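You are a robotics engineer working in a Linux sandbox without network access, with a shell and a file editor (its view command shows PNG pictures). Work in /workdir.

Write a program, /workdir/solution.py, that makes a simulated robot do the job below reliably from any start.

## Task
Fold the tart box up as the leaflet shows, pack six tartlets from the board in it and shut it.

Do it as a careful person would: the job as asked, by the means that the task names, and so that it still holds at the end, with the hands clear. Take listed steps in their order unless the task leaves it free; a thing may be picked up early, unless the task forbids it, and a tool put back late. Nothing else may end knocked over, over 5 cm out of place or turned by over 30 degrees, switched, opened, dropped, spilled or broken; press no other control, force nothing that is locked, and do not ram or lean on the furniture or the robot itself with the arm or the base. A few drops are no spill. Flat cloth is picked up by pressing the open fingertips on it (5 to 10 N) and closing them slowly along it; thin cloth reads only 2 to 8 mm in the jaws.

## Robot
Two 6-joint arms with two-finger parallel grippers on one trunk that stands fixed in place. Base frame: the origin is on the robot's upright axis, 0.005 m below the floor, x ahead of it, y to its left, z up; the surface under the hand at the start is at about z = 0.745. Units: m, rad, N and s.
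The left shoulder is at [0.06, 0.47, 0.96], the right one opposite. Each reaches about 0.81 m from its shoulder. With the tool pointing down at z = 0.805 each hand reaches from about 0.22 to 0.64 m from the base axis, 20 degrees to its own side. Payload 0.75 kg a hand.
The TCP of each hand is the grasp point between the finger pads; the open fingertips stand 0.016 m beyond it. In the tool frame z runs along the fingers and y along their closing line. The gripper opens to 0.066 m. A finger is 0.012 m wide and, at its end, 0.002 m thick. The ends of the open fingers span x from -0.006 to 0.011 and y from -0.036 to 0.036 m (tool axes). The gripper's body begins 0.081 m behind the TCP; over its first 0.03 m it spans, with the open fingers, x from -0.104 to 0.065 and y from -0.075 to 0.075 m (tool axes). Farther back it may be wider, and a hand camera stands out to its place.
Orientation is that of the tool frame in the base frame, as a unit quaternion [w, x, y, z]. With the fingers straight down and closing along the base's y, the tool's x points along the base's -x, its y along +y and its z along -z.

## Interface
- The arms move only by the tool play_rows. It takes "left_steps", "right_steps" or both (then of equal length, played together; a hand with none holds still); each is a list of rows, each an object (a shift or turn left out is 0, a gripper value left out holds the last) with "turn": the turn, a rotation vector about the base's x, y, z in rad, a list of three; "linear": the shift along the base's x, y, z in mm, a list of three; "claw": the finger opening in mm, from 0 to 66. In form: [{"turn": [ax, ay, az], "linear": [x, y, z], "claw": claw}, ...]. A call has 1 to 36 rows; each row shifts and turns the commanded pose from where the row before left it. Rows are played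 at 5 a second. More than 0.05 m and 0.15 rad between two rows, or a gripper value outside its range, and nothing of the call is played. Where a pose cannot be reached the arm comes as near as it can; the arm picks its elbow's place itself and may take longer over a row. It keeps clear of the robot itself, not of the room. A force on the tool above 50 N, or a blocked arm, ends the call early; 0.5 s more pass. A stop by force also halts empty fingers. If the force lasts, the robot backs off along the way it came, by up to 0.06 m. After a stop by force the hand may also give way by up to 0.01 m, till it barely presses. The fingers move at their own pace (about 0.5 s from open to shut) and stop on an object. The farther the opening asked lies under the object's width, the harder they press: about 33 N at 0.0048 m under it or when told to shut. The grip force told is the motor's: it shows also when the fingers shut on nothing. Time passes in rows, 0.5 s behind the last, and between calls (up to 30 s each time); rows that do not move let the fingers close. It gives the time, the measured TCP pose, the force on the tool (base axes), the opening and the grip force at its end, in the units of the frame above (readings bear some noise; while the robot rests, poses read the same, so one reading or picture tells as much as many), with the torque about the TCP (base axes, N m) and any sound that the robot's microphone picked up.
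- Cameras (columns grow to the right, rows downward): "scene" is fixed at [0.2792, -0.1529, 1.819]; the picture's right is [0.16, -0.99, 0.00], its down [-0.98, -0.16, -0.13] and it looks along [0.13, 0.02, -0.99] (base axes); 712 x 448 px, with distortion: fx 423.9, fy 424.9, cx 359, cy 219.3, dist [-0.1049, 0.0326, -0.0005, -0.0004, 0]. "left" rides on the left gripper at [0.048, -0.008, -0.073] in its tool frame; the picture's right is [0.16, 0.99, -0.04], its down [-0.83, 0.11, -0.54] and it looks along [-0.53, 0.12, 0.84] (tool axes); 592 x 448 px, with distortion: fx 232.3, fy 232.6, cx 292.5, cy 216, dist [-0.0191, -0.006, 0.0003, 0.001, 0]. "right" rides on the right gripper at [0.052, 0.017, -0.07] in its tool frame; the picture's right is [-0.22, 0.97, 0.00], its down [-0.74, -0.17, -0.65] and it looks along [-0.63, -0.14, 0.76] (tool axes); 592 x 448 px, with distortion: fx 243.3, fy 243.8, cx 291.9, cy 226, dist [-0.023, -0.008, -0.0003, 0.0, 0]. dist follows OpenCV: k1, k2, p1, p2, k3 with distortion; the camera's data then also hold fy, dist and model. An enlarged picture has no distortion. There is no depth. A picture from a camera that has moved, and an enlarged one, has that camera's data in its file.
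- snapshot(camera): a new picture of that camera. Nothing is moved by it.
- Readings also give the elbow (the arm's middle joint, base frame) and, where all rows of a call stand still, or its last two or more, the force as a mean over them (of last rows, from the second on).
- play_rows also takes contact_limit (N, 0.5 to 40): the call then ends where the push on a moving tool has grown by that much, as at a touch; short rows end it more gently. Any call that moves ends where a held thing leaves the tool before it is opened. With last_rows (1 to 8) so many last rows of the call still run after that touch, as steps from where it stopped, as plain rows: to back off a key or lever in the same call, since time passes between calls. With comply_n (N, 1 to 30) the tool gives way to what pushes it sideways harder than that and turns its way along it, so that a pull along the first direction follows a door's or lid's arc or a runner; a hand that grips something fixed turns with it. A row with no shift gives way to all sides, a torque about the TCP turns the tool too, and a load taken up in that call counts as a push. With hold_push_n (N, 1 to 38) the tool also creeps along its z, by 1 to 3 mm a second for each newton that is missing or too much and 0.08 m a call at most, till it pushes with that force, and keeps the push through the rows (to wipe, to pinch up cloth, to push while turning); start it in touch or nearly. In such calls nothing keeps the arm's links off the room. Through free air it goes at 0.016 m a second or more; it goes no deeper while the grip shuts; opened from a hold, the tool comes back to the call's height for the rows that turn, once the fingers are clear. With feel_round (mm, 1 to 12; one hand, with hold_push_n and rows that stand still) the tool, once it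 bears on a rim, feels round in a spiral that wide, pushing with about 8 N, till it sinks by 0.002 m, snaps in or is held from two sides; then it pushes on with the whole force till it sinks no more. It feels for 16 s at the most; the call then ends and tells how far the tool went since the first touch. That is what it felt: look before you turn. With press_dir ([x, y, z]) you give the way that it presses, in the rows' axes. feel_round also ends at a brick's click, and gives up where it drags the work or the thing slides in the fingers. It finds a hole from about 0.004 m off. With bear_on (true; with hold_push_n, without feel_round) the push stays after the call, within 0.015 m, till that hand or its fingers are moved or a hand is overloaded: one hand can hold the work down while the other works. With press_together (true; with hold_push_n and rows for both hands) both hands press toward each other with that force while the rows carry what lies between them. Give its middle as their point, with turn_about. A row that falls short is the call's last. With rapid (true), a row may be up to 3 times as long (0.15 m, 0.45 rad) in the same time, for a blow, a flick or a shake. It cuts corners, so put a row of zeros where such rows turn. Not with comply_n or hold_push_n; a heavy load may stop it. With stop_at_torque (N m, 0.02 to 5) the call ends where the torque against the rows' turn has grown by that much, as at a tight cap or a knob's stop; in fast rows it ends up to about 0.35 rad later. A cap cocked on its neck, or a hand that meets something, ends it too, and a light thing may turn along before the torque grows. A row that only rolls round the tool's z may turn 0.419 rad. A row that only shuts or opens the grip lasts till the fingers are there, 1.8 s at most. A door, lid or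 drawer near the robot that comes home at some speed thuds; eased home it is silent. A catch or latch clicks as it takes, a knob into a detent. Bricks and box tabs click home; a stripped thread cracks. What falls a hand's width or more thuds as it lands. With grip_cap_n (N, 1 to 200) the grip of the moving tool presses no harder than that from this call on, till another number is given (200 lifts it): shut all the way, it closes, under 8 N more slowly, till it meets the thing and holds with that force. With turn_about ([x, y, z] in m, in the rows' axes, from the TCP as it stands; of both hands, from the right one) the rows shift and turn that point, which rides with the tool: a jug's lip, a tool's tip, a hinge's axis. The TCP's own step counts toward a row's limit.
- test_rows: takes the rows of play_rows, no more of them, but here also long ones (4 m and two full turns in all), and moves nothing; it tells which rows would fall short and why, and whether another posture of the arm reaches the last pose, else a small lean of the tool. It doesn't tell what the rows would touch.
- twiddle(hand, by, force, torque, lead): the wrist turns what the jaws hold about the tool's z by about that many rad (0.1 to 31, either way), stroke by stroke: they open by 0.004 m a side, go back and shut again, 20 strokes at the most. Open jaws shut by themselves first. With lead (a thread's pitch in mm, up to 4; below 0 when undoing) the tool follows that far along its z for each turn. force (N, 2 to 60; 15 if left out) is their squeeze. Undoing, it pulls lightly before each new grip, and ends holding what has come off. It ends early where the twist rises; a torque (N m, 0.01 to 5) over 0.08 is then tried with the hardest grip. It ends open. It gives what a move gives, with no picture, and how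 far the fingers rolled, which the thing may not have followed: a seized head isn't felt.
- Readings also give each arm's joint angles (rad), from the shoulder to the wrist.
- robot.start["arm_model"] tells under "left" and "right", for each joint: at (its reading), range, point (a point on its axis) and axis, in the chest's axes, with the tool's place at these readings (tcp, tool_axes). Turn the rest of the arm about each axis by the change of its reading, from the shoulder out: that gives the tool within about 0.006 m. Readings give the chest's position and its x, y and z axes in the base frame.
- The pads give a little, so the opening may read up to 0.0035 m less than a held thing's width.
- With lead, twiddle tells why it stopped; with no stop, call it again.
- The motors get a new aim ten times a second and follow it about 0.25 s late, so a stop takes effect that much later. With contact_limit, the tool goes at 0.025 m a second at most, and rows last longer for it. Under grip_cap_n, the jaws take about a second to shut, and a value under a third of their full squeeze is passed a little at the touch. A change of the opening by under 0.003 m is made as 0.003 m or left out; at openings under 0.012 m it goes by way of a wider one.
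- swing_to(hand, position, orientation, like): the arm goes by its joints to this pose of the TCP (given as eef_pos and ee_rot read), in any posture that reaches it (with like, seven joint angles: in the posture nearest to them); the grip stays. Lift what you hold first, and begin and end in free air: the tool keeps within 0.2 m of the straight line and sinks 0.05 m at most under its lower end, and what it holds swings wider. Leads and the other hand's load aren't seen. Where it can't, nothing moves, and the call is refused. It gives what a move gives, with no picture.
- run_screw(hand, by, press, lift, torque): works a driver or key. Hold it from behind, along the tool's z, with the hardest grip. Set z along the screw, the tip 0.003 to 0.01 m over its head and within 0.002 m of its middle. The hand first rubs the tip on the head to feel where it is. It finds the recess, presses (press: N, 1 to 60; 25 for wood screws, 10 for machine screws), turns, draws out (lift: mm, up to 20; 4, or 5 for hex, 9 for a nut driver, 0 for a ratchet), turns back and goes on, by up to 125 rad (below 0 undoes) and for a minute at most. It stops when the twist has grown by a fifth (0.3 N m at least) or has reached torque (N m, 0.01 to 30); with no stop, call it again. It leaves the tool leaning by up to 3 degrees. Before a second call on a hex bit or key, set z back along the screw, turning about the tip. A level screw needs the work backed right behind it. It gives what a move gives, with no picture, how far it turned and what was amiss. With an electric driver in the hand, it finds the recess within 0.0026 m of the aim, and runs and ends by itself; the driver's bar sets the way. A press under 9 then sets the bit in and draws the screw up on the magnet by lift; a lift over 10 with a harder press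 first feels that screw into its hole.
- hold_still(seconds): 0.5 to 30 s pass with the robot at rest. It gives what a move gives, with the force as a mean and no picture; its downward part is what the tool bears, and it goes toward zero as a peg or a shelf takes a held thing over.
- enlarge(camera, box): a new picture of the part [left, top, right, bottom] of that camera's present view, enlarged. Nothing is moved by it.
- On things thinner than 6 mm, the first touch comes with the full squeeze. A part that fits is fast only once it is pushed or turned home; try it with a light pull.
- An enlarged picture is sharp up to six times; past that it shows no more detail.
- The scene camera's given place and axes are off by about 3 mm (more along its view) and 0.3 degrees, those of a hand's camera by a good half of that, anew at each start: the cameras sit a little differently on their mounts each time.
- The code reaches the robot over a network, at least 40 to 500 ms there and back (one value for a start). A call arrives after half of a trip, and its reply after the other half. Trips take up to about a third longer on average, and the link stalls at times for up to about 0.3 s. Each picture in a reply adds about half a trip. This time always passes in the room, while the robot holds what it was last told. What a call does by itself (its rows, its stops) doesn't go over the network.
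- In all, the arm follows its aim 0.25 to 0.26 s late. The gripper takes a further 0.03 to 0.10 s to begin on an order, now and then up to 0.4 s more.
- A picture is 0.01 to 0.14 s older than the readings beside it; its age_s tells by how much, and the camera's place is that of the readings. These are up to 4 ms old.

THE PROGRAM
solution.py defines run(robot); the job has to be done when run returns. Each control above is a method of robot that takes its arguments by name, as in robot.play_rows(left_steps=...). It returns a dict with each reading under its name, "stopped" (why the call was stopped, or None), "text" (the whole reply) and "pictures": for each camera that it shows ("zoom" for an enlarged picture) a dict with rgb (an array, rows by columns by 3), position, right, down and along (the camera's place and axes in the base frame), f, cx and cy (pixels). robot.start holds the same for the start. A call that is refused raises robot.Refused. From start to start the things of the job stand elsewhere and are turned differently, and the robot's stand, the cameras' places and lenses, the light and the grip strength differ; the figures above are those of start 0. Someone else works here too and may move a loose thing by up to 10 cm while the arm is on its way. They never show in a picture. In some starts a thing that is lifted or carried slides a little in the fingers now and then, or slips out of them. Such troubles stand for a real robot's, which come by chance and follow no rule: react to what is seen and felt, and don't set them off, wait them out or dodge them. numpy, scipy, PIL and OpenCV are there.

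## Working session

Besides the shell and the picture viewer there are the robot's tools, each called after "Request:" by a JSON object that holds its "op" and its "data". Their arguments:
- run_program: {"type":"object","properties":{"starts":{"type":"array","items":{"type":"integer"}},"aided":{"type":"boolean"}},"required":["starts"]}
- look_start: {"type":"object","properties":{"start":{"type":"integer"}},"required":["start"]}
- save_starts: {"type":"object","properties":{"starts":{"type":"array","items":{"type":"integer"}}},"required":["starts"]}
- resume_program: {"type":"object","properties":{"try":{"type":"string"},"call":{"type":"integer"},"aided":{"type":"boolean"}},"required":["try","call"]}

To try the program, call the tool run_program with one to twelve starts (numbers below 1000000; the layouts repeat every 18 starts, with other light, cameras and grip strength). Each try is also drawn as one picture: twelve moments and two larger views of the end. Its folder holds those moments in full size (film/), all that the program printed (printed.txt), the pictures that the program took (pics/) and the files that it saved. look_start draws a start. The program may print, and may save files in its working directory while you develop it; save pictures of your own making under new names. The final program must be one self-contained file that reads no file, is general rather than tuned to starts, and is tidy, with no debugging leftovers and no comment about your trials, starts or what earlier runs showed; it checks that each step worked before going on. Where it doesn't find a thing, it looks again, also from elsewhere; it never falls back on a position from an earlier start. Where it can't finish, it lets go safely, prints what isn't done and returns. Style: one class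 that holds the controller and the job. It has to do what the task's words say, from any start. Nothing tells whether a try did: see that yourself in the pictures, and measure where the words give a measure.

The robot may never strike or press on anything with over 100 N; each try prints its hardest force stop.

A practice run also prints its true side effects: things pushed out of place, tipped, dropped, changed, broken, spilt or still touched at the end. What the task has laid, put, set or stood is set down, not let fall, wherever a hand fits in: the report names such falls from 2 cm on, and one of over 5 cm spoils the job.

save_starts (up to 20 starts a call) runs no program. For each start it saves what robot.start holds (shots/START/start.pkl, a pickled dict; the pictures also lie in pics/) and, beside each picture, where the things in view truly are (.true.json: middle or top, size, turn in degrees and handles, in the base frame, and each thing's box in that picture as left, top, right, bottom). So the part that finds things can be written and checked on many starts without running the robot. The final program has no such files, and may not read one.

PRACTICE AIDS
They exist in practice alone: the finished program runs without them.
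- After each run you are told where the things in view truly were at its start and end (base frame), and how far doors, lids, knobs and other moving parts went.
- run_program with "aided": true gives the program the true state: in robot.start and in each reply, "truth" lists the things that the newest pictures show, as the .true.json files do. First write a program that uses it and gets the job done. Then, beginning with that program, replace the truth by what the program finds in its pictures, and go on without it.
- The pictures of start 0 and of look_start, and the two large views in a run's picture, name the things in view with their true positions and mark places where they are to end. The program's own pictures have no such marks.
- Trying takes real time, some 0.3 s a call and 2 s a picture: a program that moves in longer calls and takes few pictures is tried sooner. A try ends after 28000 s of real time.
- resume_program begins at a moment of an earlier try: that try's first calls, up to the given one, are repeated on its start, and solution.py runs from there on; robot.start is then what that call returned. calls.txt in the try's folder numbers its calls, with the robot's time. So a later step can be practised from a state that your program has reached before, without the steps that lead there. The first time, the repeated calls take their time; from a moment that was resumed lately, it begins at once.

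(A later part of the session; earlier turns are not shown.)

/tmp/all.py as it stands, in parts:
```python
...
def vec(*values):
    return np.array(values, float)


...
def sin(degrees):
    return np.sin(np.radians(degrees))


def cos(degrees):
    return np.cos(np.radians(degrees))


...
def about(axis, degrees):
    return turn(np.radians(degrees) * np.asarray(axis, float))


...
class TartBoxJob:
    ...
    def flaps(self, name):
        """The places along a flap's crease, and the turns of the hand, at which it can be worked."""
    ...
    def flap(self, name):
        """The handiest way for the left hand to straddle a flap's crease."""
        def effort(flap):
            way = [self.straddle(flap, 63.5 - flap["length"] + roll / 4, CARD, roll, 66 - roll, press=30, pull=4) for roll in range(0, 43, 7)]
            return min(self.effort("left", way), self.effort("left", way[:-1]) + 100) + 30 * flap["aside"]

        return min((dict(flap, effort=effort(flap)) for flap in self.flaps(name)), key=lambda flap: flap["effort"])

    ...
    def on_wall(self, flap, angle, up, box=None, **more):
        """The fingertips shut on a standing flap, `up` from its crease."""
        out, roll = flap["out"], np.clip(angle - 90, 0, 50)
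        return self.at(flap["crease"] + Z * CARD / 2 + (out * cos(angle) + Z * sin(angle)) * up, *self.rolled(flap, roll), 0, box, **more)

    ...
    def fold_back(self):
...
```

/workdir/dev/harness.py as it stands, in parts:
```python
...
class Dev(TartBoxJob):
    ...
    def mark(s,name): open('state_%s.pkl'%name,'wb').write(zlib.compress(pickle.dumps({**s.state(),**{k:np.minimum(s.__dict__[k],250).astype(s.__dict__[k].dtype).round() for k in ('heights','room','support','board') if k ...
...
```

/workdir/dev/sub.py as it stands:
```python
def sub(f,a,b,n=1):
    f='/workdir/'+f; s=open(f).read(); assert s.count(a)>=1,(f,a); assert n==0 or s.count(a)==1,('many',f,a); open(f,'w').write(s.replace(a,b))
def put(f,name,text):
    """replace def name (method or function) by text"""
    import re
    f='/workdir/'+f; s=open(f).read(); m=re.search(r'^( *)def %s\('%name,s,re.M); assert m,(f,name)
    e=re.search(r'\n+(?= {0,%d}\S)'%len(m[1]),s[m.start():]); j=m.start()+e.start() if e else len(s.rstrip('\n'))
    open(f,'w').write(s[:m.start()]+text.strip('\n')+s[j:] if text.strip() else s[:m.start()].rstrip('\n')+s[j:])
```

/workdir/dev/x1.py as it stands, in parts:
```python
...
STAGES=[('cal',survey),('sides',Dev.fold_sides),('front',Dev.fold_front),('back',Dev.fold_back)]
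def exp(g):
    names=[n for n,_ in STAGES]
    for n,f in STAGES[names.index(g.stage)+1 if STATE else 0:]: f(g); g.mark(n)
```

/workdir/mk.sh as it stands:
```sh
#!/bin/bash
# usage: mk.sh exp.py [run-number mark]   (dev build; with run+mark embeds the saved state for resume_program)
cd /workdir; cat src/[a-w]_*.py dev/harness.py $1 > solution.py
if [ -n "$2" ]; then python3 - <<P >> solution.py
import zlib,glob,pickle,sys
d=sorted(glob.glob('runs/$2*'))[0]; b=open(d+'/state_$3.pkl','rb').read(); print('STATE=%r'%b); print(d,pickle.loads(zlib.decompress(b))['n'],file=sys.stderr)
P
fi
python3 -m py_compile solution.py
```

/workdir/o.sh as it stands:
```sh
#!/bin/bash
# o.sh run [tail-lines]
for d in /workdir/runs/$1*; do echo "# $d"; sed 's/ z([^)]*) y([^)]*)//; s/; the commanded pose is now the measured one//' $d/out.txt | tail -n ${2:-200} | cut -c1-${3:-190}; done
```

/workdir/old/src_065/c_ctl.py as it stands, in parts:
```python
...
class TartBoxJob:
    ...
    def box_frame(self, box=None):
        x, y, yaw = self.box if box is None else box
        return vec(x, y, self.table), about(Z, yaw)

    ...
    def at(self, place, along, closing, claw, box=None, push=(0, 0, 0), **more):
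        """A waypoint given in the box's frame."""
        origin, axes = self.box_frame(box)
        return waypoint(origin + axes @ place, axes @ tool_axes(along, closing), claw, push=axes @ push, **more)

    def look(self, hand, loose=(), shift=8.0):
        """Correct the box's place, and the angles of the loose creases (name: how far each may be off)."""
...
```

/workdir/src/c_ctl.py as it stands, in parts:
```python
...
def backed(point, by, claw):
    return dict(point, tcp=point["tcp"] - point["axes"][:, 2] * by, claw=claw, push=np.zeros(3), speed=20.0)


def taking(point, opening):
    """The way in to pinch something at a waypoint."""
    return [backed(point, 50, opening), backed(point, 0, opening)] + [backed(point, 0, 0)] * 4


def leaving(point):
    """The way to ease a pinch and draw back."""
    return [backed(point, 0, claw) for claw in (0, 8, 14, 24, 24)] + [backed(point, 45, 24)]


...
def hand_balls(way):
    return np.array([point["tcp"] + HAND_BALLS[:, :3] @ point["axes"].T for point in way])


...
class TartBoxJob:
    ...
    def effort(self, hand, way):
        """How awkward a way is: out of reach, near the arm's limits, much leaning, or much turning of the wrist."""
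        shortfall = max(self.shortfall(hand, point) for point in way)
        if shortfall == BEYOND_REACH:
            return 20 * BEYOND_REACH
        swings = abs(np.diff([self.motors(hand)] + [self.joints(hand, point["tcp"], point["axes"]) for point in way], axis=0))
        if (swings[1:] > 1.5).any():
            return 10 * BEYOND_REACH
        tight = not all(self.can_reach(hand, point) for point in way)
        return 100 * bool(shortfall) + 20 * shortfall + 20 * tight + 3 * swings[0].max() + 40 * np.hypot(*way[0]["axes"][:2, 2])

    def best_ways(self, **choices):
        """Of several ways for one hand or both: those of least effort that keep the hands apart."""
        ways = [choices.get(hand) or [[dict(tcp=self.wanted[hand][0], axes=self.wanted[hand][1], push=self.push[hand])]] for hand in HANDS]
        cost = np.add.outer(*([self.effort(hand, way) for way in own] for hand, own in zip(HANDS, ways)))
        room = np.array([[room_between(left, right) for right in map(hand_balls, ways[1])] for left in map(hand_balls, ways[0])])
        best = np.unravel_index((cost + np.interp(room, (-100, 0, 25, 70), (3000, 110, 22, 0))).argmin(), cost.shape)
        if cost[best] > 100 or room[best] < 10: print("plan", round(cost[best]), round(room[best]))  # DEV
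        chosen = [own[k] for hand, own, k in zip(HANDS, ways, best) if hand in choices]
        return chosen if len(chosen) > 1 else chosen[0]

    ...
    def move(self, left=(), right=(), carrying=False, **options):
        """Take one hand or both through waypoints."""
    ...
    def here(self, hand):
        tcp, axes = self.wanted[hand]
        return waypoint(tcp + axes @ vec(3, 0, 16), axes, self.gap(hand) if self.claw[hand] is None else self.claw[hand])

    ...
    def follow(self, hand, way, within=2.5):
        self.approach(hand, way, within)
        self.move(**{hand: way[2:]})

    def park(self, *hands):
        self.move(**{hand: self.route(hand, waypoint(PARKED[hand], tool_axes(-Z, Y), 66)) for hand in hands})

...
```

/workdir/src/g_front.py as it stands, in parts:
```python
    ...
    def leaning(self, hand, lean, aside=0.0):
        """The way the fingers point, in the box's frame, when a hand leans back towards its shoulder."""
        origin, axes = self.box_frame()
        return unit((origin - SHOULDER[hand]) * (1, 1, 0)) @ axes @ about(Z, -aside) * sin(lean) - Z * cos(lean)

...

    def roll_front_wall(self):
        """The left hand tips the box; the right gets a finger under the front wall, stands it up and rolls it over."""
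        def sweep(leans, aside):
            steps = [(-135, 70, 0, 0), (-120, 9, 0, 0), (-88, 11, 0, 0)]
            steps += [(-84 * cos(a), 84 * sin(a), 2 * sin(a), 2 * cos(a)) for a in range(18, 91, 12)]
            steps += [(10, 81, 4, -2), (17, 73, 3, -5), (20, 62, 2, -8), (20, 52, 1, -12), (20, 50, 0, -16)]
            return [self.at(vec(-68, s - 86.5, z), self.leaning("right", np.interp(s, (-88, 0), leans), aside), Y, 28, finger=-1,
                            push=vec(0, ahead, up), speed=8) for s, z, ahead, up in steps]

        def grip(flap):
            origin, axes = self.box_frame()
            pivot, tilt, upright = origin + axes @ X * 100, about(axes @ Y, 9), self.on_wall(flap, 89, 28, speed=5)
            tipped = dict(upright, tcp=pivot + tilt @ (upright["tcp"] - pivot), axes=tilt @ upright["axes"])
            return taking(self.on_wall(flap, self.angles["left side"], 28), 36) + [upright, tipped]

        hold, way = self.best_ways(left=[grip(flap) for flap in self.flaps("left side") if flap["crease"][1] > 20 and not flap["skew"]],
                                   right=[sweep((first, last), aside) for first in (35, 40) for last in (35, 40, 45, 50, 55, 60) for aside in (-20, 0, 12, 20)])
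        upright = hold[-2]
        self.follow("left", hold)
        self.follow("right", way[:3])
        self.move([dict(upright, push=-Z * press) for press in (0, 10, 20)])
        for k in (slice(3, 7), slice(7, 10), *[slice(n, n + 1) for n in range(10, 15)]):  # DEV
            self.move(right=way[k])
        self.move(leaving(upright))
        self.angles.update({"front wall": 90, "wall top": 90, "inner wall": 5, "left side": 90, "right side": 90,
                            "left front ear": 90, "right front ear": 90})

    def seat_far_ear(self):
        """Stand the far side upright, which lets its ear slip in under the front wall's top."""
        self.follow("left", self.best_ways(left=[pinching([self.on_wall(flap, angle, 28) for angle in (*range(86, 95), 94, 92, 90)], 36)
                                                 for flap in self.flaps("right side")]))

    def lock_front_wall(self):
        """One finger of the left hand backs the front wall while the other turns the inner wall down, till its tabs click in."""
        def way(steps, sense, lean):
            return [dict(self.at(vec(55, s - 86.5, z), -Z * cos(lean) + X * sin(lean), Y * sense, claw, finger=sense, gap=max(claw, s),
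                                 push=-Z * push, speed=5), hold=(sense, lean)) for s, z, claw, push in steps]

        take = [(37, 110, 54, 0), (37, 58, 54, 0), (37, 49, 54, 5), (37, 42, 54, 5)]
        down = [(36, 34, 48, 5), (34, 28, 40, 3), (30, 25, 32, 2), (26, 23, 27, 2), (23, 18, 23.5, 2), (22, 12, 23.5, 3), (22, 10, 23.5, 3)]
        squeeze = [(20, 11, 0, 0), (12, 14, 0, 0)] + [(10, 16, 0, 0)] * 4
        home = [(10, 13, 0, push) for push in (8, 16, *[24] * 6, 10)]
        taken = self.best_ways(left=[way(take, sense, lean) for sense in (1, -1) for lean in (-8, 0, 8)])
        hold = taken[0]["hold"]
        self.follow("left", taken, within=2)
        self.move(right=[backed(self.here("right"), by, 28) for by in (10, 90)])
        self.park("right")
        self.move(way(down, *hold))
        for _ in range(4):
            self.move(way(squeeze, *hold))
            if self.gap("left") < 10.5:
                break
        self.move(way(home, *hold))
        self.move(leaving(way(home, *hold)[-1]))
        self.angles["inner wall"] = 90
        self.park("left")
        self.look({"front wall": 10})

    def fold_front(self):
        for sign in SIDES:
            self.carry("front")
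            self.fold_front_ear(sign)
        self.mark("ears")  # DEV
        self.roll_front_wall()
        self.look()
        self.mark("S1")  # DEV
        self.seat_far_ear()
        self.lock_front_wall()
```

View /tmp/m.png

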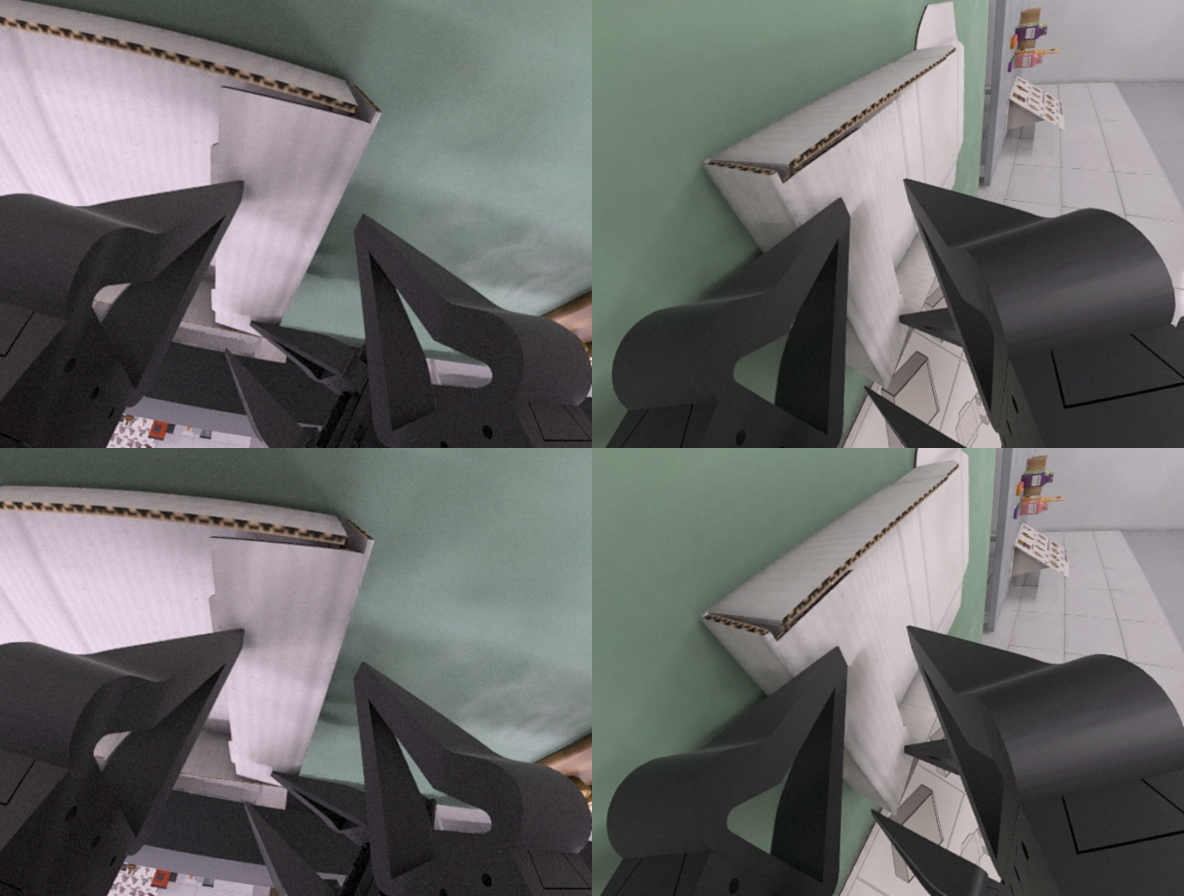

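```bash
cd /workdir
python3 - <<'E'
exec(open('dev/sub.py').read())
put('src/g_front.py','roll_front_wall','''
    def over_front_wall(self, steps, sense, lean):
        """One fingertip `inside` the front wall's crease at a height, the other one outside."""
        return [dict(self.at(vec(55, inside - 86.5, height), -Z * cos(lean) + X * sin(lean), Y * sense, claw, finger=sense,
                             gap=max(claw, inside), push=-Z * press, speed=5), hold=(sense, lean)) for inside, height, claw, press in steps]

    def roll_front_wall(self):
        """The left hand tips the box; the right gets a finger under the front wall, stands it up and rolls it over."""
        def sweep(leans, aside):
            steps = [(-135, 70, 0, 0), (-120, 9, 0, 0), (-88, 11, 0, 0)]
            steps += [(-84 * cos(a), 84 * sin(a), 2 * sin(a), 2 * cos(a)) for a in range(18, 91, 12)]
            steps += [(11, 81, 4, -2), (20, 74, 3, -4), (25, 64, 2, -6), (27, 55, 1, -8), (27, 50, 1, -9)]
            return [self.at(vec(-68, s - 86.5, z), self.leaning("right", np.interp(s, (-88, 0), leans), aside), Y, 28, finger=-1,
                            push=vec(0, ahead, up), speed=8) for s, z, ahead, up in steps]

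        def grip(flap):
            origin, axes = self.box_frame()
            pivot, tilt, upright = origin + axes @ X * 100, about(axes @ Y, 9), self.on_wall(flap, 89, 28, speed=5)
            tipped = dict(upright, tcp=pivot + tilt @ (upright["tcp"] - pivot), axes=tilt @ upright["axes"])
            return taking(self.on_wall(flap, self.angles["left side"], 28), 36) + [upright, tipped]

        later = self.over_front_wall([(37, 50, 54, 0)], -1, -8)
        hold, way = self.best_ways(left=[grip(flap) for flap in self.flaps("left side") if flap["crease"][1] > 20 and not flap["skew"]],
                                   right=[sweep((first, last), aside) for first in (35, 40) for last in (35, 40, 45, 50, 55)
                                          for aside in (-20, -10, 0, 12, 20)], keep_clear=later)
        upright = hold[-2]
        self.follow("left", hold)
        self.follow("right", way[:3])
        self.move([dict(upright, push=-Z * press) for press in (0, 10, 20)])
        self.move(right=way[3:10])
        self.move(right=way[10:])
        self.move(leaving(upright))
        self.angles.update({"front wall": 90, "wall top": 90, "inner wall": 5, "left side": 90, "right side": 90,
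                            "left front ear": 90, "right front ear": 90})
''')
put('src/g_front.py','lock_front_wall','''
    def tuck_inner_wall(self):
        """The left hand takes over: one finger backs the front wall while the other turns the inner wall down to its slots."""
        take = [(37, 110, 54, 0), (37, 58, 54, 0), (37, 49, 54, 4), (37, 42, 54, 4)]
        down = [(36, 34, 48, 4), (34, 28, 40, 3), (30, 25, 32, 2), (26, 23, 27, 2), (23, 18, 23.5, 2), (22, 12, 23.5, 3), (22, 10, 23.5, 4)]
        squeeze = [(20, 10, 0, 2), (14, 12, 0, 1)] + [(10, 14, 0, 0)] * 5
        way = self.best_ways(left=[self.over_front_wall(take, sense, lean) for sense in (1, -1) for lean in (-8, 0, 8)])
        hold = way[0]["hold"]
        self.follow("left", way, within=2)
        lifted = dict(self.here("right"), tcp=self.wanted["right"][0] + Z * 25, push=Z * 4, speed=8)
        self.move(right=[lifted, lifted, backed(lifted, 70, 28)])
        self.park("right")
        self.look()
        self.move(self.over_front_wall(down, *hold))
        for _ in range(5):
            self.move(self.over_front_wall(squeeze, *hold))
            if self.gap("left") < 10.5:
                break
        self.move(self.over_front_wall([(10, 13, 0, press) for press in (8, 16, 24, 24, 24, 24, 10)], *hold))
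        self.move(leaving(self.here("left")))
        self.angles["inner wall"] = 90
        self.park("left")
        self.look({"front wall": 10})

    def press_tabs_home(self):
        def pressing(sense, lean, presses):
            return [self.at(vec(0, -80, height), self.leaning("left", lean), X * sense, 60, push=-Z * press, speed=5) for height, press in presses]

        way = self.best_ways(left=[pressing(sense, lean, [(100, 0), (57, 0), (51, 4)]) for sense in (1, -1) for lean in (0, 10)])
        self.follow("left", way, within=1.5)
        for press in (10, 16, 22, 29, 36):
            self.move([dict(way[-1], push=-Z * press)] * 4)
            if self.clicks >= 2:
                break
        self.move(way[::-1])
        self.park("left")
        self.look()
''')
sub('src/g_front.py','''        self.lock_front_wall()''','''        self.tuck_inner_wall()
        if self.clicks < 2:
            self.press_tabs_home()''')
sub('src/c_ctl.py','def best_ways(self, **choices):','def best_ways(self, keep_clear=(), **choices):')
sub('src/c_ctl.py','for left in map(hand_balls, ways[0])])','\n                         for left in (hand_balls([*way, *keep_clear]) for way in ways[0])])')
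sub('src/c_ctl.py','ways[1])] \n','ways[1])]\n')
sub('src/c_ctl.py','''        return 100 * bool(shortfall) + 20 * shortfall + 20 * tight + 3 * swings[0].max() + 40 * np.hypot(*way[0]["axes"][:2, 2])''',
'''        lean = sum(np.hypot(*point["axes"][:2, 2]) for point in (way[0], way[-1]))
        return 100 * bool(shortfall) + 20 * (shortfall + tight + lean) + 3 * swings[0].max()''')
E
cat > dev/x2.py <<'E'
def exp(g):
    SPLIT.update(tuck_inner_wall=4,roll_front_wall=2)
    g.roll_front_wall(); g.look(); g.mark('S1'); g.seat_far_ear(); g.tuck_inner_wall(); g.press_tabs_home(); g.mark('front')
    if g.clicks==2: g.fold_back()
E
sed -i 's/^def exp(g):/def exp(g):\n    g.fold_front_ear(1); g.mark("ears")/' dev/x2.py; ./mk.sh dev/x2.py 071_start1 e1
```

```text
runs/071_start1 108
```

Request:
{"op": "resume_program", "data": {"try": "071_start1", "call": 108, "aided": true}}

```text
start 1: the program ran to its end; ended at 366 s after 35 calls; force stops 1, the hardest at 50 N; side effects: tart box front is still touched; tart box inner is still touched; picture: runs/078_start1/film.png
truly, at the start (base frame, m): tart box middle [0.391, 0.235, 0.742], turned 10.0 degrees; tartlet middle [0.488, -0.198, 0.763], turned -54.0 degrees; tart box inside top [0.391, 0.237, 0.743], turned 10.0 degrees; tartlet middle [0.394, -0.262, 0.763], turned 91.0 degrees; tartlet middle [0.463, -0.292, 0.763], turned -55.0 degrees; tartlet middle [0.383, -0.202, 0.763], turned 24.0 degrees; tartlet middle [0.312, -0.253, 0.763], turned -78.0 degrees; tartlet middle [0.317, -0.185, 0.763], turned 72.0 degrees; tart box inner wall middle [0.419, 0.074, 0.742], turned to 0.0 degrees (shut 90.0, open 0.0); tart box wall top middle [0.415, 0.1, 0.742], turned to -0.0 degrees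 (shut 90.0, open 0.0); tart box left front ear middle [0.292, 0.104, 0.742], turned to -0.0 degrees (shut 90.0, open 0.0); tart box front wall middle [0.41, 0.126, 0.742], turned to -0.0 degrees (shut 90.0, open 0.0); tart box left side middle [0.273, 0.215, 0.742], turned to 0.0 degrees (shut 90.0, open 0.0); tart box right front ear middle [0.529, 0.145, 0.742], turned to -0.0 degrees (shut 90.0, open 0.0); board middle [0.388, -0.228, 0.746], turned 83.0 degrees; tart box right side middle [0.51, 0.256, 0.742], turned to 0.0 degrees (shut 90.0, open 0.0)
truly, at the end (base frame, m): tart box middle [0.36, 0.17, 0.761], turned 12.0 degrees; tartlet middle [0.488, -0.198, 0.763], turned -54.0 degrees; tart box inside top [0.36, 0.172, 0.763], turned 12.0 degrees; tartlet middle [0.394, -0.262, 0.763], turned 91.0 degrees; tartlet middle [0.463, -0.292, 0.763], turned -55.0 degrees; tartlet middle [0.383, -0.202, 0.763], turned 24.0 degrees; tartlet middle [0.312, -0.253, 0.763], turned -78.0 degrees; tartlet middle [0.317, -0.185, 0.763], turned 72.0 degrees; tart box right front ear middle [0.446, 0.112, 0.77], turned to 107.5 degrees (shut 90.0, open 0.0); tart box inner wall middle [0.381, 0.114, 0.806], turned to 7.8 degrees (shut 90.0, open 0.0); tart box left front ear middle [0.317, 0.076, 0.798], turned to 90.8 degrees (shut 90.0, open 0.0); tart box wall top middle [0.387, 0.089, 0.807], turned to 89.3 degrees (shut 90.0, open 0.0); tart box front wall middle [0.383, 0.085, 0.784], turned to 87.4 degrees (shut 90.0, open 0.0); tart box left side middle [0.272, 0.151, 0.804], turned to 88.9 degrees (shut 90.0, open 0.0); tart box right side middle [0.457, 0.191, 0.765], turned to 90.1 degrees (shut 90.0, open 0.0); tart box left back ear middle [0.248, 0.258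, 0.804], turned to -1.1 degrees (shut 90.0, open 0.0)
truly, parts that move: tart box inner wall turns from 90 (shut) to 0 (open) degrees: 0 at the start, -0.5 to 12 on the way, 7.8 at the end; tart box wall top turns from 90 (shut) to 0 (open) degrees: -0 at the start, -0.9 to 89.9 on the way, 89.3 at the end; tart box left front ear turns from 90 (shut) to 0 (open) degrees: -0 at the start, -0 to 100.3 on the way, 90.8 at the end; tart box front wall turns from 90 (shut) to 0 (open) degrees: -0 at the start, -3.7 to 91 on the way, 87.4 at the end; tart box left side turns from 90 (shut) to 0 (open) degrees: 0 at the start, 0 to 91.6 on the way, 88.9 at the end; tart box right front ear turns from 90 (shut) to 0 (open) degrees: -0 at the start, -1.1 to 148.6 on the way, 107.5 at the end; tart box right side turns from 90 (shut) to 0 (open) degrees: 0 at the start, 0 to 91.7 on the way, 90.1 at the end; tart box lid flap turns from 90 (shut) to 0 (open) degrees: 0 at the start, 0 to 0 on the way, 0 at the end
```

```bash
cd /workdir && ./o.sh 078 200 160; grep -m9 "roll_front_wall:.*R(" runs/078*/out.txt | tail -n 1
```

```text
# /workdir/runs/078_start1
112 fold_front_ear: R(-70.6 -169.2 4.4) F(-3 -4 21) g0.0/23 iw=0 fw=0
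115 fold_front_ear: L(63.0 -82.3 80.0) F(0 0 -4) g23.8/0 box=(-2 1 1) rfe=81 rs=75
117 look (-4 -4 1) rfe~83 297/52 box=0
== mark ears 117 t=309
plan 64 -6
119 roll_front_wall: L(-104.9 45.7 28.4) F(-1 0 7) g1.9/30 box=(-11 -1 -1) ls=90 rs=74
120 roll_front_wall: L(-104.9 45.7 28.4) F(-1 -0 8) g1.9/30 
121 roll_front_wall: L(-88.8 43.2 61.3) F(-5 3 2) g1.9/30 box=(1 -5 -1)tilt8
123 roll_front_wall: R(-62.5 -178.8 7.9)(-63.1 -153.5 25.2) F(-1 -8 3) g28.7/2 box=(2 3 0)tilt7 wt=-1 fw=-3 ls=92 bw=-2
124 roll_front_wall: L(-96.7 47.8 28.1) F(2 1 18) g1.9/30 box=(-1 2 0) iw=3 wt=4 fw=7 ls=90 bw=0
125 roll_front_wall: L(-96.9 47.7 28.0) F(1 2 21) g1.9/30 ls=89
126 roll_front_wall: lF(0 2 22) R(-63.7 -159.2 40.7)(-64.6 -135.5 59.4) F(2 1 -5) g28.3/2 iw=8 wt=10 fw=24 ls=88
127 roll_front_wall: lF(2 2 25) R(-64.0 -138.5 64.8)(-65.1 -116.5 85.3) F(1 -1 -3) g28.1/1 iw=7 wt=9 lfe=85 fw=45
128 roll_front_wall: lF(1 2 22) R(-65.0 -104.4 82.7)(-66.8 -85.3 105.9) F(-1 -8 3) g28.1/0 box=(-2 2 0) iw=6 wt=8 lfe=88 fw=72 rfe=83
129 roll_front_wall: lF(2 2 22) R(-66.2 -86.5 84.4)(-68.6 -69.3 108.7) F(-3 -7 4) g27.9/0 wt=7 lfe=89 fw=85 ls=89 rfe=88
130 roll_front_wall: lF(1 2 22) R(-67.2 -67.8 72.8)(-69.3 -50.6 96.9) F(-3 -11 6) g27.7/0 iw=12 wt=26 lfe=100 fw=91 rfe=98
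131 roll_front_wall: lF(1 2 23) R(-67.4 -56.9 57.5)(-69.5 -40.8 80.8) F(-2 -3 11) g26.4/0 wt=66 lfe=90 fw=90 rfe=113
132 roll_front_wall: lF(2 1 25) R(-67.3 -57.5 48.9)(-69.4 -41.1 72.0) F(-1 -3 10) g26.4/0 wt=86 fw=88 rfe=114
133 roll_front_wall: L(-99.0 45.2 28.1) F(0 0 2) g7.8/0 rF(-2 -5 10) iw=11 wt=88
134 roll_front_wall: L(-99.2 44.9 28.1) F(-1 -0 3) g23.8/0 rF(-1 -4 10) iw=10
135 roll_front_wall: L(-96.0 43.3 75.6) F(-1 0 -4) g23.8/0 rF(-1 -4 10) wt=89
136 look (-2 2 1)  184/61 box=0
== mark S1 136 t=345
138 seat_far_ear: L(96.9 46.7 73.5) F(-0 0 -3) g23.9/0 iw=9 wt=90 rfe=113 rs=92
plan 62 0
140 tuck_inner_wall: L(53.4 -50.3 47.7)(53.3 -106.4 47.7) F(-2 1 16) g54.1/1 rF(-1 -3 10) iw=10 rfe=112
141 tuck_inner_wall: lF(-3 -9 17) R(-69.1 -113.8 85.3) F(16 34 -25) g27.4/0 box=(-29 -47 16)tilt9 iw=11 wt=89 lfe=89
  !! ['stopped in row 4 (right hand): the force on the tool passed its limit at 50 N (the readings are from after the stop)']
TROUBLE stopped in row 4 (right hand): the force on the tool passed its limit at 50 N (the readings are from after the stop) ['run', 'exp', 'tuck_inner_wall', '
== mark end 143 t=366
132 roll_front_wall: lF(2 1 25) R(-67.3 -57.5 48.9)(-69.4 -41.1 72.0) F(-1 -3 10) g26.4/0 z(0.06 0.82 -0.57) y(-0.07 0.58 0.81) wt=86 fw=88 rfe=114
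```

```bash
cd /workdir && ls && ls src dev old && wc -l src/* && cat mk.sh o.sh
```

```text
__pycache__
dev
last.sh
mk.sh
mont.py
o.sh
old
pics
runs
shots
solution.py
src
start0
dev:
dry.py
e1.py
e2.py
e3.py
e4.py
e5.py
e6.py
f1.py
harness.py
lay.py
lib0.py
lib1.py
lib2.py
maps.py
off.py
ov.py
plan_plot.py
sub.py
sysid.py
t_cal.py
vis0.py
x1.py
x2.py
x3.py
x4.py
x5.py

old:
e_front.py
f_rear.py
src_065

src:
a_head.py
b_vis.py
c_ctl.py
d_see.py
e_plan.py
f_flap.py
g_front.py
h_back.py
  156 src/a_head.py
  122 src/b_vis.py
  305 src/c_ctl.py
  154 src/d_see.py
   65 src/e_plan.py
  151 src/f_flap.py
  132 src/g_front.py
   61 src/h_back.py
 1146 total
#!/bin/bash
# usage: mk.sh exp.py [run-number mark]   (dev build; with run+mark embeds the saved state for resume_program)
cd /workdir; cat src/[a-w]_*.py dev/harness.py $1 > solution.py
if [ -n "$2" ]; then python3 - <<P >> solution.py
import zlib,glob,pickle,sys
d=sorted(glob.glob('runs/$2*'))[0]; b=open(d+'/state_$3.pkl','rb').read(); print('STATE=%r'%b); print(d,pickle.loads(zlib.decompress(b))['n'],file=sys.stderr)
P
fi
python3 -m py_compile solution.py
#!/bin/bash
# o.sh run [tail-lines]
for d in /workdir/runs/$1*; do echo "# $d"; sed 's/ z([^)]*) y([^)]*)//; s/; the commanded pose is now the measured one//' $d/out.txt | tail -n ${2:-200} | cut -c1-${3:-190}; done
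```

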